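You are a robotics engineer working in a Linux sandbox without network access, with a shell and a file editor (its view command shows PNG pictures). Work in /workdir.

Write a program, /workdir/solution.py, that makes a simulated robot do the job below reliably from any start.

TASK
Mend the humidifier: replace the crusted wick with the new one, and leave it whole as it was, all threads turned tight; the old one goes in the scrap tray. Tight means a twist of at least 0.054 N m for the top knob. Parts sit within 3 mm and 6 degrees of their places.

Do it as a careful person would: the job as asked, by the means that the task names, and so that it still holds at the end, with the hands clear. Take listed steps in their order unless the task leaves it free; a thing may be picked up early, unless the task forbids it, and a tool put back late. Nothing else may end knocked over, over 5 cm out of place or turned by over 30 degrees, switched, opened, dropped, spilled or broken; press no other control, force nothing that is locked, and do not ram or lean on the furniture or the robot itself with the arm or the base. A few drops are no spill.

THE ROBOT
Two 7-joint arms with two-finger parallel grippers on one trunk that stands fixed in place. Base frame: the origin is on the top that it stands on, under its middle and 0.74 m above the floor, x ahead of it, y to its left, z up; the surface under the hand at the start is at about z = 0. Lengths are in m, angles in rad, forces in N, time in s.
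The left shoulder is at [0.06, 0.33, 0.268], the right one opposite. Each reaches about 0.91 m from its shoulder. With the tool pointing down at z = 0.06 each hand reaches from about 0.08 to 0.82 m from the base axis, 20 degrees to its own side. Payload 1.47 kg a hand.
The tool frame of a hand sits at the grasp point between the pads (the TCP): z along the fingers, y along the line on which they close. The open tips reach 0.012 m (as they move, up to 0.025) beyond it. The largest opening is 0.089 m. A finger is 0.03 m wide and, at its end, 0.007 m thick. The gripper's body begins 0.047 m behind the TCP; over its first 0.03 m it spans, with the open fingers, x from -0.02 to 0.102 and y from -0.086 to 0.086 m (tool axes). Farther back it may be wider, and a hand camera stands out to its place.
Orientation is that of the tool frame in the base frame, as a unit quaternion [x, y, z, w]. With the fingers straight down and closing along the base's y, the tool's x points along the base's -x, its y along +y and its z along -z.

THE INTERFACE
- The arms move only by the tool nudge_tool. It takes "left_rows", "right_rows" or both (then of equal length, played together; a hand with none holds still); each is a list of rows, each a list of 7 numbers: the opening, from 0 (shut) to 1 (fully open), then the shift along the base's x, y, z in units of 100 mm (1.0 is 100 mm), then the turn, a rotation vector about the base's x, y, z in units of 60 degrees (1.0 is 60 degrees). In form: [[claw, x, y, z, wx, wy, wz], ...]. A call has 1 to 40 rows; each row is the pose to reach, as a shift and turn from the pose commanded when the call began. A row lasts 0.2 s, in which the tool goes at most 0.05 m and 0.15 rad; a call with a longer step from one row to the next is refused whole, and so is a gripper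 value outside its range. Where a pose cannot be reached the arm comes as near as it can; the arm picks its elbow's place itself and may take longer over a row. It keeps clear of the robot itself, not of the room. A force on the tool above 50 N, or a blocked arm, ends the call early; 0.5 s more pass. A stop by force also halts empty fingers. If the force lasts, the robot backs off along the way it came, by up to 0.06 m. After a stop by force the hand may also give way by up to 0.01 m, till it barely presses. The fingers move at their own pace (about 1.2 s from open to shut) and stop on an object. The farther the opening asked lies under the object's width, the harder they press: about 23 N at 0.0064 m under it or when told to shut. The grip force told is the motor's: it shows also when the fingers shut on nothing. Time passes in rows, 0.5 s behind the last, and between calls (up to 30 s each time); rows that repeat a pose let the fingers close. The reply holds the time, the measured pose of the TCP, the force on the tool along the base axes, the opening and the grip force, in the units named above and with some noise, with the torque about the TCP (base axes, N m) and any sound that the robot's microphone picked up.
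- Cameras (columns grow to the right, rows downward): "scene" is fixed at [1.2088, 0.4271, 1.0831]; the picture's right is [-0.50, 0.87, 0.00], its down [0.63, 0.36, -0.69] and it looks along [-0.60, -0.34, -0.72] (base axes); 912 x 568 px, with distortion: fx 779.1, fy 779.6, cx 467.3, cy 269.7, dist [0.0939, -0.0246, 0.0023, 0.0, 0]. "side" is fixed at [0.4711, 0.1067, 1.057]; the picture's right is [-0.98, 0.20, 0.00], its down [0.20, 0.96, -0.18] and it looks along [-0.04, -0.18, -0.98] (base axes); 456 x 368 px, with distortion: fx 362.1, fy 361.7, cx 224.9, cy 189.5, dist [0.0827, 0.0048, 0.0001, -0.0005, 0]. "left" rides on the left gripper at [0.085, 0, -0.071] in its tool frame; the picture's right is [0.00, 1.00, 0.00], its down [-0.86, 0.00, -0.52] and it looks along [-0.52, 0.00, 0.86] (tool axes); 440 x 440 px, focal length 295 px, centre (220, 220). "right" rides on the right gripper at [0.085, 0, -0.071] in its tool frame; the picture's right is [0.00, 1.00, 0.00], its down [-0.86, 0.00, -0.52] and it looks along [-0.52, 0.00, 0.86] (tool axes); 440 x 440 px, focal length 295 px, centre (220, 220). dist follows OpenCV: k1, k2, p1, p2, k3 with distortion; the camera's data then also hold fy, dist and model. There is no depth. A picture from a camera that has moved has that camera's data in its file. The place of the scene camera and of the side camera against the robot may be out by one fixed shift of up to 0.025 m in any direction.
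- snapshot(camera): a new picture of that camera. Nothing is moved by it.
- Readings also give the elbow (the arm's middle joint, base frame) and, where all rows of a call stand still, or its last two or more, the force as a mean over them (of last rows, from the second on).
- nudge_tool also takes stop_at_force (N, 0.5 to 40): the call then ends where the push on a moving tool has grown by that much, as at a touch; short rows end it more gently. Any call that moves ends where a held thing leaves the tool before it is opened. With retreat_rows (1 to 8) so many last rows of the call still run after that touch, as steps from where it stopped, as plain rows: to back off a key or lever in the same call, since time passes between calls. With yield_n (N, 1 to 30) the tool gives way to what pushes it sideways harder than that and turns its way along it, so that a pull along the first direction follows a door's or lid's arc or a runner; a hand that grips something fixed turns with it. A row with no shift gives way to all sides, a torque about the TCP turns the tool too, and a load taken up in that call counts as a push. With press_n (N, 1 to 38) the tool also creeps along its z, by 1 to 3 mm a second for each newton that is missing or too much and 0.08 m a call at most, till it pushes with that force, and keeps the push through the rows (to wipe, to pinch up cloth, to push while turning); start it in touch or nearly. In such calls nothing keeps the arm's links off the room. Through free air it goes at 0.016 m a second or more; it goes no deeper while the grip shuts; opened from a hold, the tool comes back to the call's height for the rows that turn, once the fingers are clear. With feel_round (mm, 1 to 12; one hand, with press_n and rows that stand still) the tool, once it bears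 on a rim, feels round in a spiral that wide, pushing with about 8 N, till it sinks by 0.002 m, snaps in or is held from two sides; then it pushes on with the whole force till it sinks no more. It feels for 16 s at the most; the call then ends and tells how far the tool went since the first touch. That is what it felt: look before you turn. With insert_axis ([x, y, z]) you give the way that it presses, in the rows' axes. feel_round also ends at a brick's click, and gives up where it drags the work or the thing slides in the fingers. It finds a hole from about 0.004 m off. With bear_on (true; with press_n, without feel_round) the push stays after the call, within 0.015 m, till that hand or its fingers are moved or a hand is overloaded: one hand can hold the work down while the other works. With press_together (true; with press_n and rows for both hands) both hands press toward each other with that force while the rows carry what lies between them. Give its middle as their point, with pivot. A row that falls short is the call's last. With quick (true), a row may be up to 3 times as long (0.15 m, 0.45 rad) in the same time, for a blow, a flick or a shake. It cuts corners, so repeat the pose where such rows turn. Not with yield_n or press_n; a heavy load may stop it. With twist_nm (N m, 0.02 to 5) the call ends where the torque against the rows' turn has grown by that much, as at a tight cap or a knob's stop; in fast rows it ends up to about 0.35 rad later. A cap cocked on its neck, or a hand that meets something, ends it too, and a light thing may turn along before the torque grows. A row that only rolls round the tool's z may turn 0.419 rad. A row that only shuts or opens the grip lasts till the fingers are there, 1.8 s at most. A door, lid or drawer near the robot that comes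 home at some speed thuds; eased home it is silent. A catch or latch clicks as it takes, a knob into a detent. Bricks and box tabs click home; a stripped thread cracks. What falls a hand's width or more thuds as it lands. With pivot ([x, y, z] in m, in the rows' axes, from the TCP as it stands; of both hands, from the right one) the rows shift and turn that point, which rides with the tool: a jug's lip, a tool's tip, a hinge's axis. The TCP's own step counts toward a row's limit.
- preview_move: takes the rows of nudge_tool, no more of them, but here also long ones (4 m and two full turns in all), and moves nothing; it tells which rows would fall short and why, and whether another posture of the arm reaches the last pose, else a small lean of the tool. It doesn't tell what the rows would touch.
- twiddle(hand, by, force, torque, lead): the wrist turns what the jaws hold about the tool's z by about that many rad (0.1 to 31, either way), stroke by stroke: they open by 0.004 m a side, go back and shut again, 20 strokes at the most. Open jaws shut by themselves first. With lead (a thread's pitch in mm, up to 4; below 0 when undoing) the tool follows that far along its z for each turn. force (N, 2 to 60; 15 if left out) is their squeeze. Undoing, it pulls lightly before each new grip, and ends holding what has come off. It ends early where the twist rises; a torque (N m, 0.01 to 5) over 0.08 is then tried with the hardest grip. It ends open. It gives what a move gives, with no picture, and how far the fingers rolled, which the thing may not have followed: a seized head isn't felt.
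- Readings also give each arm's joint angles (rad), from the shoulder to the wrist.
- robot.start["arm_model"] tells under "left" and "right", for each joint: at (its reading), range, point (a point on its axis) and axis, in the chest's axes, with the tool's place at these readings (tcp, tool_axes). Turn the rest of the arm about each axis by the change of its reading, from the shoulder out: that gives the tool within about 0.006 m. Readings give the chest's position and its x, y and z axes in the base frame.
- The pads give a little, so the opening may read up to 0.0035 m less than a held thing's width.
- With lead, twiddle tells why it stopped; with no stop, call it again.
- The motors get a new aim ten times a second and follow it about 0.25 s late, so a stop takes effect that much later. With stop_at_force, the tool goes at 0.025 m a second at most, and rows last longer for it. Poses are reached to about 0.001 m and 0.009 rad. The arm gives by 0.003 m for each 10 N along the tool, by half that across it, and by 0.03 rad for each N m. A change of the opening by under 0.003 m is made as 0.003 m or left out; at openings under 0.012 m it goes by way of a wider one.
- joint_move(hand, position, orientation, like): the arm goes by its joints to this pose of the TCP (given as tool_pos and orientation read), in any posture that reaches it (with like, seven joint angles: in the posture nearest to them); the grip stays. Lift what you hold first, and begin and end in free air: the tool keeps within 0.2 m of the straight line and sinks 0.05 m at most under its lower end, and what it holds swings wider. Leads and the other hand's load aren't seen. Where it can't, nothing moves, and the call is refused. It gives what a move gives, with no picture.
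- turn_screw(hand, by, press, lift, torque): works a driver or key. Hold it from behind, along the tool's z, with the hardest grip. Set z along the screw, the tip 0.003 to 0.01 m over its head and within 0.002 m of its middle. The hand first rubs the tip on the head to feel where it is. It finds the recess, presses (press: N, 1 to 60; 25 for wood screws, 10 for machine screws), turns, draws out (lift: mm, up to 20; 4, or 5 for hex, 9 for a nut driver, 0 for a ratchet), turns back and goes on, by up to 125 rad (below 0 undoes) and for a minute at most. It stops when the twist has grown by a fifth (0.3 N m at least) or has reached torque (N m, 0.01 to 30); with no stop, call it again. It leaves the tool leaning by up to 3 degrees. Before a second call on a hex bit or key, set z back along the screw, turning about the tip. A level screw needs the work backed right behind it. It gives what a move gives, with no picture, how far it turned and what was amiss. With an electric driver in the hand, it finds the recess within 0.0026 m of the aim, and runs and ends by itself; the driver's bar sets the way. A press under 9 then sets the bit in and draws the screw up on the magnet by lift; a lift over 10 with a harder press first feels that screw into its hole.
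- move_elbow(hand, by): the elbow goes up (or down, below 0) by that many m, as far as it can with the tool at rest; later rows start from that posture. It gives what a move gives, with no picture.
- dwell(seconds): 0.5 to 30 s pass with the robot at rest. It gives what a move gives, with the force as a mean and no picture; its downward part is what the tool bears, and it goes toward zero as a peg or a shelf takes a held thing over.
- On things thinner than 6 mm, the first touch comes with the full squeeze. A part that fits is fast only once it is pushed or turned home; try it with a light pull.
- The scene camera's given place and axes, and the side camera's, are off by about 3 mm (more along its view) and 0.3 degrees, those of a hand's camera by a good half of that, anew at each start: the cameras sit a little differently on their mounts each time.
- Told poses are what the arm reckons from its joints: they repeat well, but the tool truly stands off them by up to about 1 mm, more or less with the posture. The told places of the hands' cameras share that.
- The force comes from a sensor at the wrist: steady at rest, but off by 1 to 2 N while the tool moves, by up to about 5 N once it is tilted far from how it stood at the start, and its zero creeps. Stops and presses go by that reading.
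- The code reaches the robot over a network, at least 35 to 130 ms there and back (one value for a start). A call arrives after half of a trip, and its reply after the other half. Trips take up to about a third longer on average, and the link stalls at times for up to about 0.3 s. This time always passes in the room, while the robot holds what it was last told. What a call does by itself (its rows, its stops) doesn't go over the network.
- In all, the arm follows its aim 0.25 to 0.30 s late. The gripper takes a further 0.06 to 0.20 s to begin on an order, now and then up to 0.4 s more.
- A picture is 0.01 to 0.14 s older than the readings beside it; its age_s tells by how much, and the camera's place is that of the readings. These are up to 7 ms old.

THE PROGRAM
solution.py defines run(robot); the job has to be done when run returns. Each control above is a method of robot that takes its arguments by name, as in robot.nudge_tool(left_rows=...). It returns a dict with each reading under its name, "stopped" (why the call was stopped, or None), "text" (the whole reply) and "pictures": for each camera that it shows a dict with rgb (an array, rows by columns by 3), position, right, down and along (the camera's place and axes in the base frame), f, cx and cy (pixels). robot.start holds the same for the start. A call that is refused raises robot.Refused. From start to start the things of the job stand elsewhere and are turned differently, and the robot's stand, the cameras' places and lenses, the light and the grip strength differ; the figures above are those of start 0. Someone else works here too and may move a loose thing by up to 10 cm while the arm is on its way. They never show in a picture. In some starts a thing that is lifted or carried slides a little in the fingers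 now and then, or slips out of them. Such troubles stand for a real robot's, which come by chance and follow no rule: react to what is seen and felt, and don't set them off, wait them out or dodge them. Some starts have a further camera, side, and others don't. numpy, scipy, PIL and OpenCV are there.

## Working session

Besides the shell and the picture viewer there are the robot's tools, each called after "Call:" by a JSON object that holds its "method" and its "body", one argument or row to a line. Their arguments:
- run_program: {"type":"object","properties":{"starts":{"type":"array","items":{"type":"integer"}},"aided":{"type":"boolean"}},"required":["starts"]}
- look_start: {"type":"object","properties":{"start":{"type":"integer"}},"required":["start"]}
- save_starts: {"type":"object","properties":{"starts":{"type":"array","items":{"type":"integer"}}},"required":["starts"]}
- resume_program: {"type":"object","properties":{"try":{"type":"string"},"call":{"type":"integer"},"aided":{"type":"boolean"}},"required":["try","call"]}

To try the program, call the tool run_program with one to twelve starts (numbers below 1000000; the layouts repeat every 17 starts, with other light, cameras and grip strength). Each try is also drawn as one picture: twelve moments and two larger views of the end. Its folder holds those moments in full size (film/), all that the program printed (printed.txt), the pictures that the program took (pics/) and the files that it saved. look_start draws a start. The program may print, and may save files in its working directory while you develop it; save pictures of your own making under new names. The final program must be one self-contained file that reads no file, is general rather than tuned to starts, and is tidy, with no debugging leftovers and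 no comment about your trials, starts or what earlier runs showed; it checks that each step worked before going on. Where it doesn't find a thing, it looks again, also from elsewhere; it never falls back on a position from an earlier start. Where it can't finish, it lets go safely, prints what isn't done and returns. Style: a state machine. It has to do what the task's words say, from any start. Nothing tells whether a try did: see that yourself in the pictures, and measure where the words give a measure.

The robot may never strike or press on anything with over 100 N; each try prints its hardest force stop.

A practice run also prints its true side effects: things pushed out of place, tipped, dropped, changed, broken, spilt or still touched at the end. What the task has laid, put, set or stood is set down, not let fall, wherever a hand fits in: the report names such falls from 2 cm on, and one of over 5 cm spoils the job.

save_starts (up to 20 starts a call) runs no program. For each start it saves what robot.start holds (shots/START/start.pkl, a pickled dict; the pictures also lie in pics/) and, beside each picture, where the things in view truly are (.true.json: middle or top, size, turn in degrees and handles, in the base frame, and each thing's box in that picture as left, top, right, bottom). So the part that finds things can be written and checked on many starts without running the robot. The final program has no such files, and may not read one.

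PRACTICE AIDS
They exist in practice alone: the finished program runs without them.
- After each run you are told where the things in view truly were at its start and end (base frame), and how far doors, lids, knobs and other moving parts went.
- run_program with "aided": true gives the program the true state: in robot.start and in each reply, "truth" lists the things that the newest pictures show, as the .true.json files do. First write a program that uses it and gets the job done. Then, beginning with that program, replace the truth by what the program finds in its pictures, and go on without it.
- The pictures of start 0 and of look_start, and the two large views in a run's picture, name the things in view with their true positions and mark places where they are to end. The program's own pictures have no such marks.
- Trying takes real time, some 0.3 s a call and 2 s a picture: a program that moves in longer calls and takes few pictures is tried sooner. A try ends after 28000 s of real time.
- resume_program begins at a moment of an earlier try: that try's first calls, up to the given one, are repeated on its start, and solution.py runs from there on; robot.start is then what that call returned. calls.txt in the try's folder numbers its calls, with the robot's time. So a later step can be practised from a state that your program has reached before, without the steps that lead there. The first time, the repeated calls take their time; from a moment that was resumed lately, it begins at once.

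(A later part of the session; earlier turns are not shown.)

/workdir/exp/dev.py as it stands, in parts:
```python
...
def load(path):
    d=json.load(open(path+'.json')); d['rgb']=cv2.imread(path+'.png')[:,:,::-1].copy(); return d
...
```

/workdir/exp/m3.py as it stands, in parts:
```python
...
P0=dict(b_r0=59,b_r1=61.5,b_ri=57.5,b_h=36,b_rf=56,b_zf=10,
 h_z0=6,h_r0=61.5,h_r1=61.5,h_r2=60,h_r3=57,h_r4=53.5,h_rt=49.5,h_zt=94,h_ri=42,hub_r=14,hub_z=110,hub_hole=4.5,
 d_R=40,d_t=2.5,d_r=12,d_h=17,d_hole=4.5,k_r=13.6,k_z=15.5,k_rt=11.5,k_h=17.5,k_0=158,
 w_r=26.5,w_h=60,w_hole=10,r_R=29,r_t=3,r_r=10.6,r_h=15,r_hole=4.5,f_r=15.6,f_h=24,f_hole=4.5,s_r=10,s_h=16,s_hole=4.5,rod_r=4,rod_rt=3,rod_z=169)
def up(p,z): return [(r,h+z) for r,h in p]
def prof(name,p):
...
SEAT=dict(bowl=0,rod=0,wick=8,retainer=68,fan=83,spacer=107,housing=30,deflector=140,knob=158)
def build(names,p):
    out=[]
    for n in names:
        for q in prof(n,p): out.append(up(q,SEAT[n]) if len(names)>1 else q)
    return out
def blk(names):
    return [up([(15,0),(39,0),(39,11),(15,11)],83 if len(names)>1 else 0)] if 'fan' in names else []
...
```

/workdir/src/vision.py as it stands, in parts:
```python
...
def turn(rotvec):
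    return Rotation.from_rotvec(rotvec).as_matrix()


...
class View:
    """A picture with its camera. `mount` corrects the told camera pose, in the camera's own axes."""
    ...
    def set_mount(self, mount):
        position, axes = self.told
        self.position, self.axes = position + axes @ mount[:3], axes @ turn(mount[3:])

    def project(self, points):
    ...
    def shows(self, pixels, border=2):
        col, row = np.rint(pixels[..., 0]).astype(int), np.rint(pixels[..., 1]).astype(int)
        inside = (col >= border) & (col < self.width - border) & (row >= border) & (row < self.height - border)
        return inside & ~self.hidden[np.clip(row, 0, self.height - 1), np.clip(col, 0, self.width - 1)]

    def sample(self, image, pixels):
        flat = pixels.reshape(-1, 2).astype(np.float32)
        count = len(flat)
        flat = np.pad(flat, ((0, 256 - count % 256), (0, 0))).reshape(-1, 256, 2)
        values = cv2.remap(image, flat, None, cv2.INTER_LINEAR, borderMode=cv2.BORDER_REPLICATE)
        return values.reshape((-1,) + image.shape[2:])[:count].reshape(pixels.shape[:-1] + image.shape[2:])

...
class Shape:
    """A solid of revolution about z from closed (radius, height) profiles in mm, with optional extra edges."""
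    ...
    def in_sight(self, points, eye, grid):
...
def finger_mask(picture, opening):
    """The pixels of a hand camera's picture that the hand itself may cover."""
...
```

View /workdir/tmp/a.png

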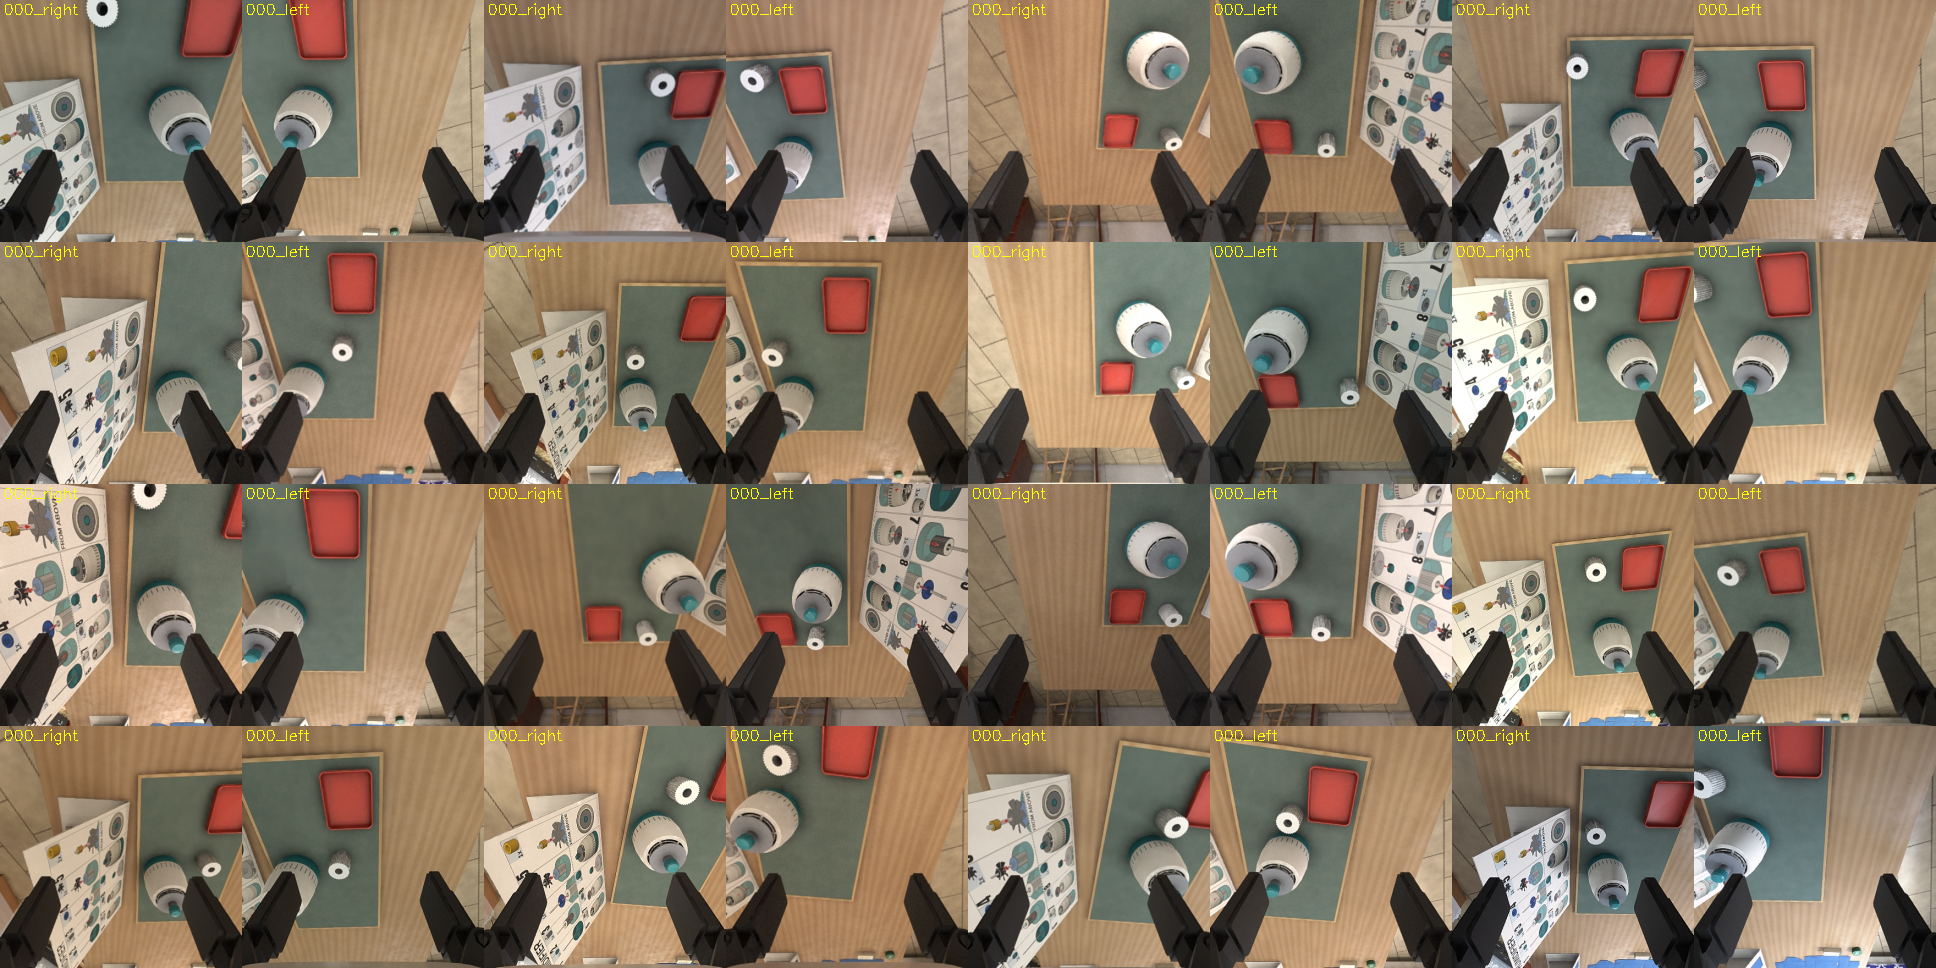

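```bash
cd /workdir && grep -n "joint_move\|move_elbow" runs/*/calls.txt | cut -c1-220 | head -20; sed -n 1,12p runs/009_start0/calls.txt | cut -c1-220; for r in 007 008 009 010; do echo == $r; head -c 2500 runs/${r}_start0/printed.txt; done; grep -l jroll exp/e*.py
```

```text
runs/006_start0/calls.txt:84:84 283.2 s move_elbow
runs/007_start0/calls.txt:84:84 283.2 s move_elbow
runs/009_start0/calls.txt:48:48 243.4 s joint_move
runs/010_start0/calls.txt:48:48 243.4 s joint_move
1 1.6 s nudge_tool
2 4.2 s nudge_tool
3 4.3 s snapshot
4 7.3 s nudge_tool
5 7.3 s snapshot
6 8.6 s nudge_tool
7 8.7 s snapshot
8 8.8 s snapshot
9 11.2 s nudge_tool
10 12.6 s nudge_tool
11 12.7 s snapshot
12 13.9 s nudge_tool
== 007
settle [[0.1, -0.2, 0.0], [0.1, -0.2, -0.1], [0.1, -0.2, -0.1], [-0.5, 0.7, 0.0], [-0.1, -0.4, 0.5]]
0 0 dz [  0.1   0.  -16.5] [-0.1, -0.5, -0.2] 336.9
    humidifier water bowl [0.479, 0.002, 0.094] [0.124, 0.124, 0.169] 178.0 0 [0.009, 0.178]
    wick retainer [0.479, 0.002, 0.175] [0.058, 0.058, 0.015] 178.0 0 [0.167, 0.182]
settle [[-0.1, -0.4, -0.1], [0.1, -0.3, 0.0], [-0.4, 0.7, 0.2], [0.0, -0.2, 0.5], [0.0, -0.1, 0.4]]
0.6 0 dz [ -0.6   0.  -16.1] [-0.2, -0.4, -0.2] 344.2
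    humidifier water bowl [0.479, 0.002, 0.094] [0.124, 0.124, 0.169] 178.0 0 [0.009, 0.178]
    wick retainer [0.479, 0.002, 0.175] [0.058, 0.058, 0.015] 178.0 0 [0.168, 0.183]
settle [[0.4, -0.5, 0.3], [0.0, 0.6, 0.4], [-0.3, -1.1, 0.6], [0.1, 0.4, 0.4], [0.1, 0.3, 0.5]]
1.2 0 dz [ -0.2   0.1 -16.4] [-0.1, -0.2, -0.2] 352.2
    humidifier water bowl [0.479, 0.002, 0.094] [0.124, 0.124, 0.169] 178.0 0 [0.009, 0.178]
    wick retainer [0.48, 0.002, 0.175] [0.058, 0.058, 0.015] 178.0 0 [0.167, 0.182]
settle [[0.2, -0.3, 0.2], [0.2, -0.4, 0.4], [-0.6, 0.4, 0.4], [0.0, -0.8, 0.5], [0.4, 0.8, 0.7]]
-1.2 0 dz [  0.3   0.2 -15.9] [1.6, 0.3, 0.3] 360.2
    humidifier water bowl [0.479, 0.002, 0.094] [0.124, 0.124, 0.169] 178.0 0 [0.009, 0.179]
    wick retainer [0.478, 0.002, 0.175] [0.058, 0.058, 0.015] 178.0 0 [0.168, 0.183]
settle [[0.0, 0.1, 0.4]]
0 1.2 dz [  0.   -0.1 -16. ] [0.0, -0.5, -0.2] 364.1
    humidifier water bowl [0.479, 0.002, 0.094] [0.124, 0.124, 0.169] 178.0 0 [0.009, 0.178]
    wick retainer [0.479, 0.003, 0.175] [0.058, 0.058, 0.015] 178.0 0 [0.168, 0.183]
settle [[0.0, -0.2, 0.5], [-0.1, -0.4, 0.5], [-0.1, -0.4, 0.5], [0.3, 1.4, 0.7], [-0.1, -0.6, 0.8]]
STOPPED stopped in row 5 (left hand): the force on the tool changed 
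0 -1.8 dz [ 0.4  0.8 -6.5] [-0.1, 0.2, 0.0] 371.3
    humidifier water bowl [0.479, 0.002, 0.094] [0.124, 0.124, 0.169] 178.0 0 [0.009, 0.178]
    wick retainer [0.479, 0.001, 0.185] [0.058, 0.058, 0.015] 178.0 0 [0.177, 0.192]
settle [[0.4, 0.6, -0.5], [-0.5, 0.3, -0.4], [0.9, -0.3, 0.1], [-0.5, 0.1, -0.3], [-0.4, 0.1, -0.1]]
1.8 0 dz [ -0.8   0.1 -16.1] [-0.5, 0.0, -0.3] 379.2
    humidifier water bowl [0.479, 0.002, 0.094] [0.124, 0.124, 0.169] 178.0 0 [0.009, 0.178]
    wick retainer [0.48, 0.002, 0.175] [0.058, 0.058, 0.015] 178.0 0 [0.168, 0.183]
settle [[0.0, 0.0, 0.1]]
STOPPED stopped in row 6 (left hand): the force on the tool changed 
-2.5 0 dz [-0.1 -0.7 -5.4] [0.1, -0.3, 0.3] 382.6
    humidifier water bowl [0.479, 0.002, 0.094] [0.124,== 008
 t 214.9 p [0.4806 0.0028 0.2124] err [0.9 0.6 0.4] F [0.2, -0.3, 0.3] T [0.04, 0.02, 0.0] op 0.0276 22.9 q [1.166, 0.251, -0.564, 1.817, 0.166, 1.108, 2.442]
STOPPED stopped in row 7 (left hand): the force on the tool changed 
touch t 216.8 p [0.4807 0.0027 0.2034] err [0. 0. 0.] F [-0.4, -0.1, 0.3] T [0.04, -0.01, 0.0] op 0.0276 23.0 q [1.162, 0.262, -0.559, 1.833, 0.173, 1.087, 2.438]
    humidifier water bowl [0.48, 0.002, 0.094] [0.124, 0.124, 0.169] 178.0 0 [0.009, 0.178]
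    top knob [0.481, 0.003, 0.186] [0.028, 0.028, 0.018] -79.0 1 [0.177, 0.196]
turn0 t 221.2 p [0.4798 0.0027 0.2001] err [0. 0. 0.] F [-3.2, 0.8, 3.0] T [0.06, 0.1, 0.01] op 0.0276 22.8 q [0.618, 0.223, 0.051, 1.848, -0.021, 1.058, -2.234]
    humidifier water bowl [0.48, 0.003, 0.094] [0.124, 0.124, 0.169] 177.0 0 [0.009, 0.179]
    top knob [0.48, 0.003, 0.183] [0.028, 0.028, 0.018] 5.0 0 [0.174, 0.192]
open t 223.1 p [0.4794 0.0029 0.1999] err [-0.4  0.2 -0.2] F [0.0, -0.2, 0.1] T [0.04, 0.0, 0.01] op 0.0357 0.1 q [0.618, 0.222, 0.051, 1.852, -0.019, 1.058, -2.239]
back t 226.1 p [0.4802 0.0028 0.1988] err [0. 0. 0.] F [0.0, -0.2, 0.2] T [0.02, 0.0, 0.01] op 0.0357 0.1 q [1.023, 0.243, -0.401, 1.847, 0.122, 1.065, 2.471]
shut t 227.3 p [0.4797 0.0026 0.1987] err [ 0.   0.4 -0.1] F [1.7, 0.8, 0.1] T [0.0, -0.02, 0.01] op 0.0273 23.9 q [1.025, 0.243, -0.4, 1.848, 0.12, 1.063, 2.471]
turn1 t 231.5 p [0.4799 0.001  0.198 ] err [0. 0. 0.] F [1.1, -1.8, 0.1] T [0.11, 0.01, -0.01] op 0.0273 23.4 q [0.581, 0.225, 0.096, 1.854, -0.033, 1.049, -2.213]
    humidifier water bowl [0.48, 0.001, 0.094] [0.124, 0.124, 0.169] 174.0 0 [0.009, 0.179]
    top knob [0.48, 0.001, 0.182] [0.028, 0.028, 0.018] 89.0 0 [0.173, 0.191]
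open t 232.8 p [0.4793 0.0019 0.1976] err [-0.6  0.9 -0.4] F [-0.1, -0.3, 0.2] T [0.03, -0.02, 0.0] op 0.0363 0.0 q [0.579, 0.222, 0.094, 1.859, -0.033, 1.045, -2.217]
back t 235.8 p [0.4793 0.0019 0.1979] err [0. 0. 0.] F [0.0, -0.3, 0.2] T [0.03, 0.0, 0.01] op 0.0363 0.1 q [1.04, 0.244, -0.419, 1.848, 0.133, 1.061, 2.471]
shut t 237.0 p [0.4796 0.0019 0.1979] err [-0.1 -0.3  0. ] F [-2.4, -1.0, 0.5] T [-0.01, 0.04, 0.0] op 0.0276 22.7 q [1.037, 0.246, -0.417, 1.847, 0.134, 1.063, 2.459]
STOP stopped in row 3 (left hand): the torque grew by the amount asked; the commanded pose is now the measured one
turn2 t 238.2 p [0.4803 0.0015 0.1978] err [0. 0. 0.] F [0.3, -1.0, 0.0] T [0.01, 0.04, 0.0] op 0.0273 22.7 q [0.949, 0.251, -0.323, 1.829, 0.11, 1.08, 1.785]
    humidifier w== 009
jturn 243.4 [480.6   2.  196.9] [0.4, 0.2, 0.3] [0.24, 0.11, -0.01] 0.0273 q1 0.86 q7 -2.169
   bowl [0.482, 0.002] 177.0 knob [0.172, 0.19] -178.0 rel 5.0
shut 249.1 [482.3   1.3 198.2] [-1.3, 0.2, 0.2] [0.02, 0.07, 0.01] 0.0276 q1 1.405 q7 2.231
{'per': 0.2} 254.3 [482.    0.9 197.5] [-2.3, -1.1, 0.6] [0.02, 0.07, 0.0] 0.0276 q1 0.876 q7 -2.217
   bowl [0.481, 0.0] 174.0 knob [0.171, 0.189] -82.0 rel 104.0
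shut 259.7 [480.7   0.  196.8] [0.6, -0.2, 0.5] [-0.01, 0.0, 0.0] 0.0279 q1 1.4 q7 2.26
{'press_n': 5} 263.1 [481.3   0.2 196.2] [-0.6, 2.2, 4.7] [0.08, 0.11, 0.02] 0.0279 q1 0.778 q7 -2.173
   bowl [0.481, 0.0] 174.0 knob [0.17, 0.188] 14.0 rel 200.0
shut 270.2 [480.6  -0.1 195.5] [0.7, -0.1, 0.1] [0.0, -0.03, 0.01] 0.0279 q1 1.234 q7 2.299
{'yield_n': 1.5} 273.6 [480.6  -0.5 194.9] [0.0, 0.0, -0.3] [0.02, -0.01, 0.01] 0.0279 q1 0.674 q7 -2.171
   bowl [0.481, 0.0] 84.0 knob [0.169, 0.188] 110.0 rel 26.0
shut 280.0 [480.7  -1.5 195.9] [0.4, -1.1, 0.2] [0.01, 0.03, 0.0] 0.0276 q1 1.075 q7 2.314
step 281.1 [480.4  -1.2 195.9] [-2.0, -1.1, 0.4] [0.05, 0.16, -0.01] 0.0276 q1 1.068 q7 1.81
step 282.1 [480.2  -1.2 195.8] [-1.9, -0.9, 0.6] [0.02, 0.02, 0.0] 0.0276 q1 1.007 q7 1.332
step 283.1 [480.   -0.6 195.8] [-2.1, -0.4, 0.2] [0.01, 0.02, 0.0] 0.0273 q1 0.949 q7 0.85
step 284.1 [480.5  -0.3 195.8] [-2.1, -0.1, 0.1] [-0.03, 0.02, -0.01] 0.0273 q1 0.89 q7 0.36
step 285.1 [480.7  -0.  195.6] [-2.0, 1.2, 0.6] [0.13, 0.03, 0.0] 0.0273 q1 0.833 q7 -0.131
step 286.1 [481.1  -0.3 195.6] [-1.6, 1.1, 0.1] [0.04, 0.04, 0.0] 0.0273 q1 0.778 q7 -0.609
step 287.1 [480.6  -0.4 195.3] [-0.2, 1.7, 0.0] [0.03, -0.04, 0.01] 0.0273 q1 0.724 q7 -1.098
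step 288.1 [480.9  -0.2 195.1] [0.2, 0.6, -0.1] [0.03, -0.01, 0.0] 0.0273 q1 0.731 q7 -1.602
step 289.1 [480.9  -0.6 194.9] [-0.2, -0.1, 0.1] [0.03, -0.01, 0.01] 0.0273 q1 0.674 q7 -2.093
   bowl [0.481, -0.001] 84.0 knob [0.168, 0.187] -145.0 rel 131.0
shut 294.7 [480.5  -0.8 194.8] [-1.5, -0.4, 0.1] [0.02, 0.03, 0.0] 0.0279 q1 1.082 q7 2.306
step 295.8 [480.7  -0.8 194.8] [-2.0, -1.2, 0.3] [0.03, 0.11, 0.01] 0.0279 q1 1.021 q7 1.819
step 296.8 [480.8  -0.7 194.7] [-1.5, -1.0, 0.1] [0.12, 0.09, -0.01] 0.0279 q1 1.016 q7 1.316
step 297.8 [480.8  -0.9 194.5] [-1.0, -1.0, -0.1] [0.08, 0.0, -0.01] 0.0279 q1 0.956 q7 0.836
step 298.8 [480.9  -0.9 194.5] [-1.1, -1.3, 0.1] [0.09, 0.01, 0.01] 0.0279 q1 0.901 q7 0.356
step 299.8 [481.1  -0.6 194.5] [-0.8, -0.9, 0.0] [0.09, -0.05, 0.0] 0.0276 q1 0.841 q7 -0.138
step 300.8 [480.8  -0.9 1== 010
[0.03, 0.04, 0.04, 0.03]
step 321.1 [482.6  -0.5 192.8] [-4.2, 4.2, 11.9] [0.12, 0.17, 0.06] 0.0273 q1 0.742 q7 -0.82
    [0.01, -0.01] []
   bowl [0.483, 0.0] 82.0 knob [0.167, 0.185] 140.0 rel 58.0
step 324.4 [482.7  -0.7 192.7] [-3.6, 4.4, 11.7] [0.05, 0.15, 0.09] 0.0273 q1 0.717 q7 -1.019
    [0.02, 0.01] []
   bowl [0.483, 0.0] 82.0 knob [0.167, 0.185] 129.0 rel 47.0
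step 327.7 [482.4  -2.2 191.3] [-2.9, 1.0, 10.2] [0.07, 0.15, 0.22] 0.0276 q1 0.695 q7 -1.211
    [0.06, 0.05] []
   bowl [0.483, 0.0] 82.0 knob [0.167, 0.185] 128.0 rel 46.0
step 331.0 [481.7  -2.8 189.6] [-2.9, 1.5, 8.9] [0.09, 0.1, 0.13] 0.0276 q1 0.672 q7 -1.407
    [0.09, 0.08] []
   bowl [0.483, 0.0] 82.0 knob [0.167, 0.185] 128.0 rel 46.0
step 334.3 [482.6  -2.6 188.5] [-2.9, 1.9, 11.0] [0.06, 0.09, 0.26] 0.0267 q1 0.651 q7 -1.59
    [0.22, 0.18] []
   bowl [0.485, 0.0] 80.0 knob [0.167, 0.185] 126.0 rel 46.0
step 337.5 [482.4  -2.3 186.9] [-1.0, 0.6, 9.5] [0.09, 0.03, 0.27] 0.0276 q1 0.627 q7 -1.787
    [0.2, 0.16] []
   bowl [0.486, 0.0] 78.0 knob [0.167, 0.185] 124.0 rel 46.0
step 340.8 [482.   -2.  185.3] [-3.0, 2.4, 9.1] [0.06, 0.05, 0.15] 0.0276 q1 0.604 q7 -1.984
    [0.05, -0.03] []
   bowl [0.486, 0.0] 78.0 knob [0.167, 0.185] 124.0 rel 46.0
step 344.1 [483.6  -2.  184.1] [0.7, 1.0, 8.8] [0.14, 0.05, 0.28] 0.0267 q1 0.579 q7 -2.175
    [0.19, 0.12] []
   bowl [0.488, -0.001] 75.0 knob [0.167, 0.185] 121.0 rel 46.0
step 347.3 [483.5  -1.2 182.5] [-1.9, 2.4, 10.6] [0.1, 0.03, 0.25] 0.0276 q1 0.555 q7 -2.37
    [0.16, 0.06] []
   bowl [0.488, -0.001] 75.0 knob [0.167, 0.185] 121.0 rel 46.0
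exp/e7.py
```

```bash
cd /workdir && cat > exp/c1.py <<'E'
from dev import *
from vision import *
import glob
def lc(rgb):
    r=np.log(np.array(rgb,float)+6); return np.array([r[...,0]-r[...,1],r[...,2]-r[...,1],r.mean(-1)]).T
def ring(c,r,z,n=24): 
    a=np.linspace(0,2*np.pi,n,endpoint=False); return np.column_stack([c[0]+r*np.cos(a),c[1]+r*np.sin(a),np.full(n,z)])
for s in range(17):
    T={}
    for f in glob.glob(f'shots/{s}/pics/*.true.json'):
        d=json.load(open(f))
        for t in (d if isinstance(d,list) else d['things']): T[t['name']]=t
    if 'humidifier project board' not in T or 'scrap tray' not in T: continue
    H=T['humidifier water bowl']['centre']; B=T['humidifier project board']; sg=1 if abs(B['yaw'])>90 else -1
    for cam in ('left','right','scene'):
        p=load(f'shots/{s}/pics/000_{cam}'); v=View(p,hidden=finger_mask(p,.089) if cam!='scene' else None)
        def col(pts):
            px=v.project(pts); ok=v.shows(px)
            return np.median(lc(v.sample(v.smooth,px[ok])),0) if ok.sum()>2 else np.full(3,np.nan)
        R=turn([0,0,np.radians(B['yaw'])]); g=np.stack(np.meshgrid(np.linspace(-.25,.25,12),np.linspace(-.13,.13,8),[0]),-1).reshape(-1,3)
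        mat=col(g@R.T+[*B['centre'][:2],.009]); wood=col(g*[1,.4,1]+[B['centre'][0],B['centre'][1]+sg*.26,0])
        white=col(ring(H,.03,.08))
        print(s,cam[0],'white',white.round(2),'mat',(mat-white).round(2),'wood',(wood-white).round(2),'tray',(col(ring(T['scrap tray']['centre'],.02,.013))-white).round(2),'knob',(col(ring(H,.004,.18))-white).round(2),'defl',(col(ring(H,.028,.152))-white).round(2),'wick',(col(ring(T['new wick']['centre'],.018,.069))-white).round(2))
E
python3 exp/c1.py
```

```text
0 l white [ 0.03 -0.06  5.17] mat [-0.14 -0.02 -0.44] wood [ 0.15 -0.19 -0.14] tray [ 0.8  -0.06 -0.43] knob [-0.74  0.1  -0.34] defl [-0.05  0.08 -0.2 ] wick [nan nan nan]
0 r white [ 0.   -0.04  4.99] mat [-0.15 -0.03 -0.37] wood [ 0.15 -0.2  -0.06] tray [ 0.77 -0.06 -0.33] knob [nan nan nan] defl [-0.05  0.08 -0.08] wick [-0.03  0.03  0.46]
0 s white [ 0.05 -0.06  5.29] mat [-0.13 -0.03 -0.65] wood [ 0.17 -0.22 -0.37] tray [ 0.94 -0.11 -0.83] knob [-0.04  0.08 -0.68] defl [-0.03  0.05 -0.5 ] wick [-0.02  0.01 -0.3 ]
4 l white [ 0.08 -0.08  5.16] mat [-0.14 -0.03 -0.48] wood [ 0.16 -0.19 -0.15] tray [ 0.8  -0.06 -0.49] knob [nan nan nan] defl [nan nan nan] wick [-0.03  0.04  0.35]
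4 r white [ 0.05 -0.1   5.08] mat [-0.14 -0.01 -0.39] wood [nan nan nan] tray [nan nan nan] knob [nan nan nan] defl [nan nan nan] wick [nan nan nan]
4 s white [ 0.01 -0.04  5.33] mat [-0.14 -0.05 -0.68] wood [ 0.17 -0.24 -0.41] tray [ 0.9  -0.12 -0.78] knob [-0.35  0.07 -0.76] defl [-0.04  0.06 -0.6 ] wick [-0.02  0.01 -0.24]
5 l white [ 0.08 -0.14  5.05] mat [-0.13 -0.02 -0.42] wood [ 0.16 -0.19 -0.15] tray [ 0.79 -0.04 -0.41] knob [nan nan nan] defl [-0.03  0.09 -0.17] wick [-0.02  0.05  0.4 ]
5 r white [ 0.05 -0.13  5.02] mat [-0.13 -0.02 -0.45] wood [ 0.17 -0.21 -0.2 ] tray [ 0.89 -0.09 -0.54] knob [-0.63  0.1  -0.29] defl [-0.04  0.09 -0.1 ] wick [-0.03  0.05  0.35]
5 s white [ 0.03 -0.09  5.32] mat [-0.14 -0.05 -0.69] wood [ 0.16 -0.23 -0.42] tray [ 0.82 -0.1  -0.71] knob [-0.72  0.08 -0.81] defl [-0.04  0.05 -0.5 ] wick [-0.02  0.   -0.55]
7 l white [ 0.02 -0.05  5.16] mat [-0.13 -0.04 -0.36] wood [ 0.16 -0.22 -0.15] tray [ 0.78 -0.07 -0.41] knob [nan nan nan] defl [-0.03  0.07 -0.13] wick [nan nan nan]
7 r white [ 0.03 -0.1   5.18] mat [-0.14 -0.02 -0.35] wood [ 0.16 -0.21 -0.19] tray [ 0.83 -0.07 -0.52] knob [-0.56  0.09 -0.25] defl [-0.05  0.09 -0.17] wick [-0.03  0.06  0.38]
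7 s white [ 0.04 -0.07  5.38] mat [-0.11 -0.05 -0.71] wood [ 0.19 -0.25 -0.55] tray [ 0.88 -0.11 -0.86] knob [-0.75  0.08 -0.87] defl [-0.02  0.05 -0.69] wick [-0.01  0.   -0.32]
8 l white [ 0.06 -0.08  5.13] mat [-0.15 -0.02 -0.43] wood [ 0.14 -0.18 -0.12] tray [ 0.79 -0.05 -0.45] knob [-0.71  0.1  -0.34] defl [-0.05  0.08 -0.22] wick [nan nan nan]
8 r white [ 0.1  -0.11  5.04] mat [-0.13 -0.02 -0.3 ] wood [ 0.15 -0.19  0.03] tray [nan nan nan] knob [-0.5   0.11 -0.03] defl [-0.05  0.08 -0.02] wick [-0.04  0.05  0.45]
8 s white [ 0.06 -0.08  5.48] mat [-0.12 -0.05 -0.74] wood [ 0.19 -0.24 -0.45] tray [ 0.96 -0.13 -0.89] knob [-0.76  0.08 -0.75] defl [-0.01  0.06 -0.69] wick [-0.    0.01 -0.43]
9 l white [ 0.07 -0.08  4.9 ] mat [-0.12 -0.05 -0.4 ] wood [ 0.2  -0.25 -0.12] tray [ 0.89 -0.11 -0.42] knob [-0.57  0.07 -0.12] defl [-0.03  0.05 -0.08] wick [-0.02  0.01  0.51]
9 r white [ 0.09 -0.12  5.04] mat [-0.11 -0.06 -0.5 ] wood [ 0.19 -0.24 -0.24] tray [ 0.83 -0.1  -0.5 ] knob [-0.55  0.06 -0.28] defl [-0.02  0.05 -0.24] wick [-0.02  0.02  0.34]
9 s white [ 0.09 -0.13  5.31] mat [-0.12 -0.05 -0.78] wood [ 0.17 -0.23 -0.46] tray [ 0.87 -0.11 -0.81] knob [-0.74  0.06 -0.94] defl [-0.03  0.05 -0.57] wick [-0.01  0.01 -0.23]
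10 l white [ 0.04 -0.02  5.05] mat [-0.12 -0.07 -0.39] wood [ 0.18 -0.25 -0.02] tray [ 0.83 -0.12 -0.34] knob [-0.59  0.04 -0.13] defl [-0.02  0.04 -0.05] wick [-0.01 -0.01  0.44]
10 r white [ 0.02 -0.01  4.82] mat [-0.1  -0.07 -0.38] wood [ 0.19 -0.25 -0.01] tray [ 0.92 -0.14 -0.38] knob [-0.75  0.05 -0.21] defl [-0.02  0.04 -0.06] wick [ 0.   -0.01  0.45]
10 s white [ 0.11 -0.09  4.98] mat [-0.15 -0.   -0.49] wood [ 0.14 -0.2  -0.15] tray [ 0.9  -0.08 -0.61] knob [-0.38  0.12 -0.75] defl [-0.04  0.08 -0.33] wick [-0.03  0.02 -0.18]
12 l white [nan nan nan] mat [nan nan nan] wood [nan nan nan] tray [nan nan nan] knob [nan nan nan] defl [nan nan nan] wick [nan nan nan]
12 r white [ 0.1  -0.15  4.94] mat [-0.14 -0.02 -0.37] wood [ 0.15 -0.2  -0.07] tray [ 0.78 -0.06 -0.34] knob [-0.56  0.1  -0.19] defl [-0.05  0.09 -0.11] wick [-0.05  0.07  0.44]
12 s white [-0.   -0.08  5.27] mat [-0.13 -0.04 -0.63] wood [ 0.17 -0.22 -0.35] tray [ 0.88 -0.1  -0.68] knob [-0.82  0.08 -0.88] defl [-0.04  0.07 -0.44] wick [-0.02  0.03 -0.14]
13 l white [ 0.1  -0.13  5.01] mat [-0.13 -0.04 -0.39] wood [ 0.17 -0.22 -0.1 ] tray [ 0.79 -0.07 -0.35] knob [-0.71  0.09 -0.3 ] defl [-0.04  0.07 -0.15] wick [-0.03  0.02  0.41]
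13 r white [ 0.07 -0.09  5.22] mat [-0.13 -0.05 -0.47] wood [ 0.17 -0.24 -0.24] tray [nan nan nan] knob [-0.59  0.07 -0.27] defl [-0.04  0.06 -0.2 ] wick [-0.06  0.01  0.31]
13 s white [ 0.05 -0.08  5.2 ] mat [-0.12 -0.04 -0.63] wood [ 0.18 -0.23 -0.36] tray [ 0.91 -0.1  -0.73] knob [-0.53  0.09 -0.9 ] defl [-0.02  0.05 -0.8 ] wick [-0.02  0.02 -0.33]
14 l white [ 0.07 -0.09  5.14] mat [-0.15 -0.01 -0.4 ] wood [ 0.14 -0.18 -0.12] tray [ 0.77 -0.04 -0.42] knob [-0.69  0.1  -0.27] defl [-0.06  0.09 -0.14] wick [-0.04  0.04  0.36]
14 r white [ 0.04 -0.09  5.1 ] mat [-0.15 -0.01 -0.4 ] wood [ 0.13 -0.12 -0.02] tray [ 0.69  0.01 -0.27] knob [nan nan nan] defl [-0.05  0.1  -0.07] wick [-0.04  0.05  0.4 ]
14 s white [-0.04  0.02  5.32] mat [-0.13 -0.05 -0.58] wood [ 0.17 -0.23 -0.33] tray [ 0.85 -0.1  -0.64] knob [-0.68  0.07 -0.46] defl [-0.04  0.06 -0.35] wick [-0.02  0.01  0.19]
15 l white [-0.02  0.03  5.02] mat [-0.14 -0.02 -0.31] wood [ 0.16 -0.19 -0.02] tray [ 0.85 -0.08 -0.48] knob [-0.72  0.09 -0.2 ] defl [-0.05  0.07 -0.13] wick [-0.01  0.01  0.4 ]
15 r white [ 0.   -0.01  4.85] mat [-0.15  0.   -0.25] wood [ 0.13 -0.11  0.15] tray [ 0.54  0.05 -0.1 ] knob [-0.71  0.11 -0.27] defl [-0.06  0.1  -0.02] wick [-0.03  0.04  0.48]
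15 s white [-0.01 -0.    5.56] mat [-0.18  0.   -0.81] wood [ 0.14 -0.2  -0.7 ] tray [ 0.9  -0.08 -1.19] knob [-0.22  0.12 -0.62] defl [-0.06  0.07 -0.58] wick [-0.07  0.06 -0.21]
16 l white [ 0.01 -0.03  5.01] mat [-0.17 -0.01 -0.39] wood [ 0.12 -0.16 -0.07] tray [ 0.74 -0.03 -0.35] knob [nan nan nan] defl [-0.08  0.1  -0.09] wick [nan nan nan]
16 r white [ 0.03 -0.05  4.96] mat [-0.15 -0.02 -0.45] wood [ 0.17 -0.21 -0.2 ] tray [ 0.86 -0.07 -0.56] knob [-0.61  0.09 -0.26] defl [-0.06  0.09 -0.16] wick [-0.03  0.03  0.35]
16 s white [-0.05  0.01  5.37] mat [-0.14 -0.03 -0.76] wood [ 0.18 -0.21 -0.52] tray [ 0.86 -0.08 -0.86] knob [-0.61  0.08 -0.77] defl [-0.04  0.07 -0.6 ] wick [-0.01  0.01 -0.24]
```

```bash
cd /workdir && cat > exp/c2.py <<'E'
src=open('exp/m3.py').read().split("keys=list(P0)")[0]; exec(src)
p,m,o,e=pickle.load(open('tmp/fit.pkl','rb'))
def lc(rgb):
    r=np.log(np.array(rgb,float)+6); return np.array([r[...,0]-r[...,1],r[...,2]-r[...,1],r.mean(-1)]).T
rng=np.random.default_rng(0)
R=turn([0,0,np.pi]); g=np.stack(np.meshgrid(np.linspace(-.28,.28,40),np.linspace(-.15,.15,24),[0]),-1).reshape(-1,3)+[.488,-.029,.009]
out={}
for v,(f,_,it) in zip(views,obs):
    v.set_mount(m); px=v.project(g); ok=v.shows(px)&((g-v.position)@v.axes[:,2]>0.02); c=lc(v.sample(v.smooth,px[ok])); c=c[(np.abs(c[:,0]+.11)<.06)&(np.abs(c[:,1]+.08)<.06)]
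    if len(c)<5: continue
    mat=np.median(c,0); out.setdefault('mat',[]).append(np.r_[mat,c.std(0)])
    for names,k,_ in it:
        full=Shape(build(names,p),blk(names))
        for n in names:
            sh=Shape([up(q,SEAT[n] if len(names)>1 else 0) for q in prof(n,p)])
            P=np.array(sh.profiles[0]); pts=[]
            for i in range(600):
                j=rng.integers(len(P)); t=rng.random(); r,z=P[j]*t+P[j-1]*(1-t); a=rng.random()*7; pts.append([r*np.cos(a),r*np.sin(a),z])
            pts=np.array(pts); pts=pts[full.in_sight(pts,v.position-o[k],full.cover)]+o[k]; px=v.project(pts); ok=v.shows(px)
            if ok.sum()>15:
                c=lc(v.sample(v.smooth,px[ok]))-mat; out.setdefault(n+('' if len(names)>1 else '*'),[]).append(np.r_[np.median(c,0),1.48*np.median(np.abs(c-np.median(c,0)),0)])
for n,a in out.items():
    a=np.array(a); print(n,len(a),'med',np.median(a,0).round(2),'min',a.min(0)[:3].round(2),'max',a.max(0)[:3].round(2))
E
python3 exp/c2.py
python3 - <<'E'
import cv2,numpy as np
a=cv2.imread('/workdir/runs/005_start0/pics/092_left.png')[60:310,110:330]; b=cv2.imread('/workdir/runs/002_start0/pics/008_left.png')[150:350,110:330]; c=cv2.imread('/workdir/runs/006_start0/pics/150_left.png')[100:240,130:320]; d=cv2.imread('/workdir/runs/005_start0/pics/095_left.png')[70:280,130:320]
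ims=[cv2.resize((255*(i/255.)**.7).astype(np.uint8),None,fx=480/i.shape[1],fy=480/i.shape[1],interpolation=cv2.INTER_CUBIC)[::-1,::-1] for i in (a,b,c,d)]
H=max(i.shape[0] for i in ims); cv2.imwrite('/workdir/tmp/a.png',np.hstack([cv2.copyMakeBorder(i.copy(),0,H-i.shape[0],0,0,0) for i in ims]))
E
```

```text
mat 28 med [-0.12 -0.09  4.75  0.01  0.01  0.1 ] min [-0.12 -0.09  4.61] max [-0.1  -0.08  5.08]
housing 10 med [0.14 0.02 0.37 0.02 0.02 0.2 ] min [0.13 0.01 0.35] max [0.15 0.03 0.48]
deflector 8 med [0.1  0.1  0.04 0.01 0.01 0.26] min [-0.18  0.07 -0.47] max [0.14 0.11 0.17]
knob 5 med [-0.38  0.11 -0.1   0.16  0.02  0.29] min [-0.53  0.1  -0.5 ] max [-0.15  0.11  0.09]
bowl 17 med [-0.47  0.11 -0.32  0.23  0.02  0.38] min [-0.59  0.03 -0.79] max [-0.01  0.12  0.03]
rod 16 med [0.13 0.08 0.51 0.02 0.01 0.14] min [-0.16  0.01 -0.91] max [0.17 0.55 0.73]
knob* 7 med [-0.39  0.1   0.04  0.15  0.03  0.21] min [-0.45  0.06 -0.68] max [-0.36  0.11  0.14]
deflector* 5 med [0.1  0.1  0.24 0.01 0.01 0.19] min [0.1  0.1  0.15] max [0.1  0.1  0.27]
housing* 1 med [ 0.17 -0.    0.39  0.04  0.05  0.14] min [ 0.17 -0.    0.39] max [ 0.17 -0.    0.39]
fan 6 med [ 0.15  0.07 -0.55  0.04  0.04  0.3 ] min [ 0.13 -0.07 -1.05] max [ 0.19  0.09 -0.09]
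spacer 4 med [ 0.3  -0.64 -0.01  0.03  0.23  0.31] min [ 0.27 -0.79 -0.43] max [ 0.3  -0.51  0.08]
wick 10 med [ 0.26 -0.26 -0.89  0.06  0.12  0.39] min [ 0.25 -0.3  -1.  ] max [ 0.32 -0.15  0.04]
retainer 7 med [-0.11  0.46 -0.36  0.11  0.15  0.28] min [-0.17  0.31 -0.64] max [ 0.06  0.54 -0.05]
spacer* 3 med [ 0.28 -0.72  0.14  0.04  0.26  0.36] min [ 0.27 -0.72 -0.01] max [ 0.28 -0.68  0.23]
fan* 1 med [ 0.11  0.08 -0.24  0.01  0.01  0.15] min [ 0.11  0.08 -0.24] max [ 0.11  0.08 -0.24]
retainer* 1 med [-0.14  0.46 -0.06  0.07  0.07  0.25] min [-0.14  0.46 -0.06] max [-0.14  0.46 -0.06]
```

View /workdir/tmp/a.png

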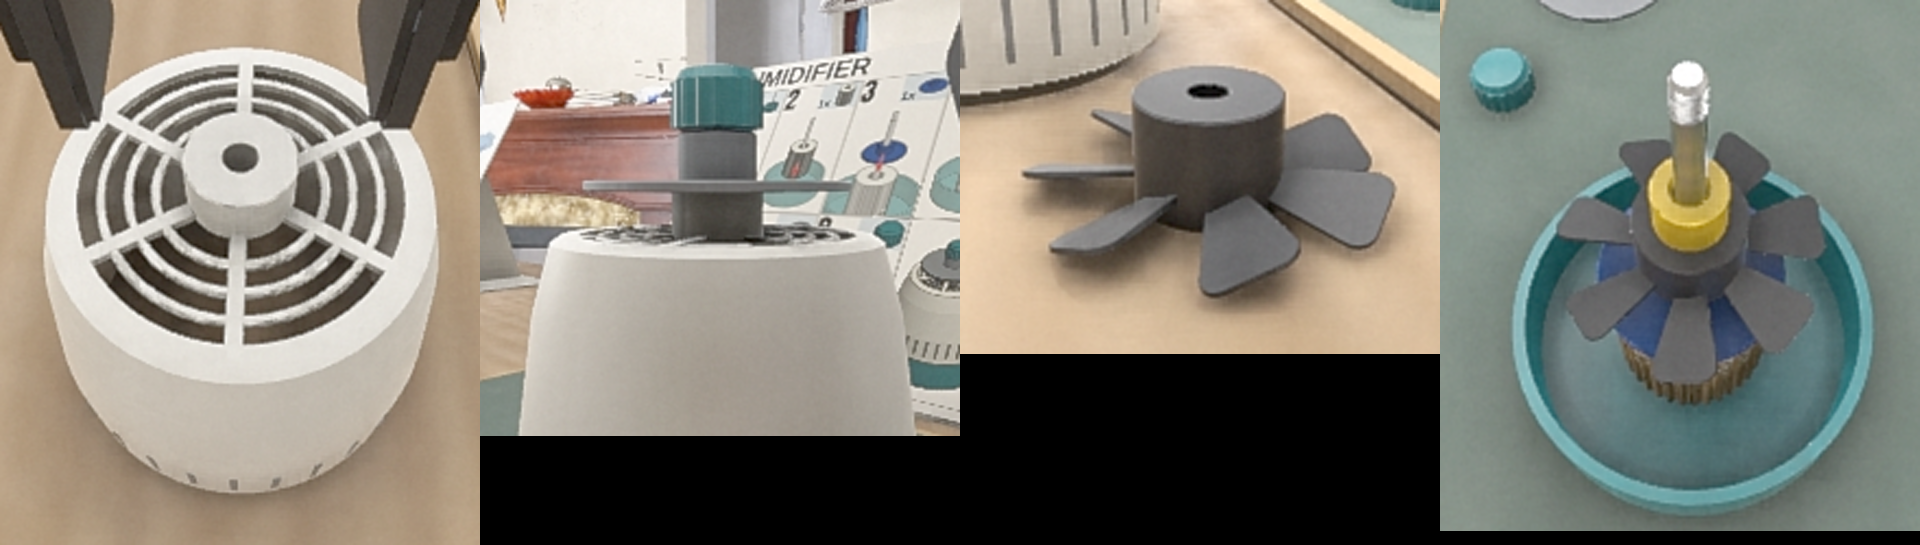

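```bash
cd /workdir && cat exp/e6.py exp/e7.py | head -70; python3 -c "
import pickle
s=pickle.load(open('shots/0/start.pkl','rb')); p=s['pictures']['left']; print({k:v for k,v in p.items() if k!='rgb'})
import numpy as np
from scipy.spatial.transform import Rotation as R
A=[];P=[]
for i in range(17):
  s=pickle.load(open(f'shots/{i}/start.pkl','rb'))
  for k in ('left','right'):
    p=s['pictures'][k]; T=R.from_quat(s[k+'_orientation']).as_matrix(); A.append(T.T@np.column_stack([p['right'],p['down'],p['along']])); P.append([*(T.T@(np.array(p['position'])-s[k+'_tool_pos'])),p['f'],*s[k+'_tool_pos']])
print(np.mean(A,0).round(4),np.std(A,0).round(4),np.mean(P,0).round(4),np.std(P,0).round(4),np.min(P,0).round(3),np.max(P,0).round(3))
"
```

```text
def roll(L, ang, dz=0.0, per=0.41, **kw):
    n=int(np.ceil(abs(ang)/per))
    rows=[[L.claw,0,0,dz*10*k/n,0,0,ang/(np.pi/3)*k/n] for k in range(1,n+1)]
    rep=L.take(L.r.nudge_tool(left_rows=rows,**kw))
    if rep['stopped']: print('STOP',rep['stopped'])
    L.sync(); return rep
def run(robot):
    L = Arm(robot,'left')
    roll(L,-0.6)
    L.move([0.4797,0.0022,0.212]); L.show()
    L.move([0.4797,0.0022,0.197],step=0.002,stop_at_force=3); L.show('touch'); snap(robot,names=['knob','bowl'])
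    for k in range(9):
        L.claw=0
        z0=L.p[2]
        rep=roll(L,-4.8,dz=-0.00095,twist_nm=0.04,**({'press_n':3} if k==0 else {})); L.show('turn%d'%k)
        if k in (0,1,3) or rep['stopped']: snap(robot,names=['knob','bowl'])
        if rep['stopped']: break
        L.grip(0.036); L.show('open'); roll(L,4.8); L.show('back'); L.move([0.4797,0.0022,L.cp[2]],op=0); L.show('shut')
    print(rep['text'])
    rep=robot.dwell(seconds=1); print(rep['text'])
def run(robot):
    L = Arm(robot,'left'); L.claw=0
    try:
        jroll(L,-4.0,-0.0008); brief(L,'jturn')
    except robot.Refused as e:
        print('refused',e); roll(L,-4.0,dz=-0.0008)
    b,k=kb(robot)
    for kw in ({'per':0.2},{'press_n':5},{'yield_n':1.5}):
        L.grip(0.036); roll(L,2.4-L.last['left_joint angles'][6]); 
        L.move([*b['centre'][:2],k['foot_top_z'][0]+0.0265],tool_rot(np.arctan2(-L.R[0,1], L.R[1,1])),op=0); brief(L,'shut')
        roll(L,-4.6,dz=-0.0009,**kw); brief(L,str(kw)); b,k=kb(robot)
    for j in range(3):
        L.grip(0.036); roll(L,2.4-L.last['left_joint angles'][6]); 
        L.move([*b['centre'][:2],k['foot_top_z'][0]+0.0265],tool_rot(np.arctan2(-L.R[0,1], L.R[1,1])),op=0); brief(L,'shut')
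        for i in range(9):
            roll(L,-0.5,dz=-0.0001,per=0.25); brief(L,'step')
            if abs(L.last['left_wrist_torque'][2])>0.035: kb(robot); return
        b,k=kb(robot)
{'position': array([0.2759, 0.1476, 0.4259]), 'right': array([0.0018, 1.    , 0.0021]), 'down': array([ 0.8563, -0.0027,  0.5164]), 'along': array([ 0.5164,  0.0009, -0.8563]), 'f': 294.6, 'cx': 220.0, 'cy': 220.0, 'age_s': 0.041}
[[ 2.00e-04 -8.56e-01 -5.17e-01]
 [ 1.00e+00  2.00e-04  0.00e+00]
 [ 0.00e+00 -5.17e-01  8.56e-01]] [[0.001  0.0005 0.0008]
 [0.     0.001  0.0013]
 [0.0013 0.0008 0.0005]] [ 8.520e-02  1.000e-04 -7.040e-02  2.946e+02  3.663e-01 -1.560e-02
  3.695e-01] [0.0008 0.0009 0.0002 0.     0.0266 0.156  0.0312] [ 8.400e-02 -2.000e-03 -7.100e-02  2.946e+02  3.160e-01 -2.460e-01
  3.160e-01] [ 8.700e-02  2.000e-03 -7.000e-02  2.946e+02  4.790e-01  1.780e-01
  4.240e-01]
```

```bash
cd /workdir && python3 -c "
import json,numpy as np,pickle
np.set_printoptions(precision=4,suppress=True)
for f,p in (('123',[0.4796,0.0023,0.1429]),('141',[0.4721,0.0047,0.1327]),('143',[0.4728,0.0038,0.2242]),('159',[0.4721,0.0039,0.1098]),('161',[0.4719,0.0044,0.2166]),('178',[0.4701,0.005,0.2484])):
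    d=json.load(open(f'runs/006_start0/pics/{f}_left.json')); A=np.column_stack([d['right'],d['down'],d['along']]); C=np.array([[0,-.856,-.517],[1,0,0],[0,-.517,.856]])
    print(f,C@A.T@(np.array(d['position'])-p))
for i in range(6):
  s=pickle.load(open(f'shots/{i}/start.pkl','rb'))
  for k in ('left','right'):
    p=s['pictures'][k]; m=s['arm_model'][k]; print(i,k,p['position']-s[k+'_tool_pos'],s[k+'_tool_pos'],np.array(m['tcp'])+s['chest position'])
"
```

```text
123 [ 0.0866  0.0003 -0.0702]
141 [ 0.0862 -0.0006 -0.0714]
143 [ 0.0865 -0.0003 -0.0717]
159 [ 0.0864 -0.0004 -0.0714]
161 [ 0.0864 -0.0003 -0.0722]
178 [ 0.0863 -0.0006 -0.0716]
0 left [-0.0867  0.0002  0.0705] [0.3626, 0.1474, 0.3554] [0.3627 0.148  0.3554]
0 right [-0.0847 -0.0006  0.0707] [0.3692, -0.1293, 0.3337] [ 0.3695 -0.129   0.334 ]
1 left [-0.0865  0.0009  0.0706] [0.3503, 0.1751, 0.3722] [0.3503 0.1752 0.3723]
1 right [-0.085  -0.0001  0.0703] [0.3477, -0.1803, 0.3435] [ 0.348  -0.1799  0.3434]
2 left [-0.084  -0.0007  0.0703] [0.3648, 0.1417, 0.3835] [0.3648 0.1416 0.3835]
2 right [-0.085   0.0005  0.0704] [0.3603, -0.1544, 0.4214] [ 0.3603 -0.1546  0.4216]
3 left [-0.0837  0.      0.0704] [0.3487, 0.1782, 0.3521] [0.3489 0.1782 0.3521]
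3 right [-0.085   0.0003  0.0707] [0.3645, -0.1402, 0.4045] [ 0.3648 -0.1401  0.4047]
4 left [-0.0851 -0.0015  0.0703] [0.377, 0.1068, 0.3891] [0.377  0.1068 0.3892]
4 right [-0.0846  0.0005  0.0703] [0.3923, -0.246, 0.3161] [ 0.3923 -0.2459  0.3161]
5 left [-0.0858  0.001   0.0702] [0.3818, 0.0861, 0.3699] [0.382  0.0859 0.3699]
5 right [-0.0852 -0.0006  0.0703] [0.3362, -0.2005, 0.4238] [ 0.3363 -0.2005  0.424 ]
```

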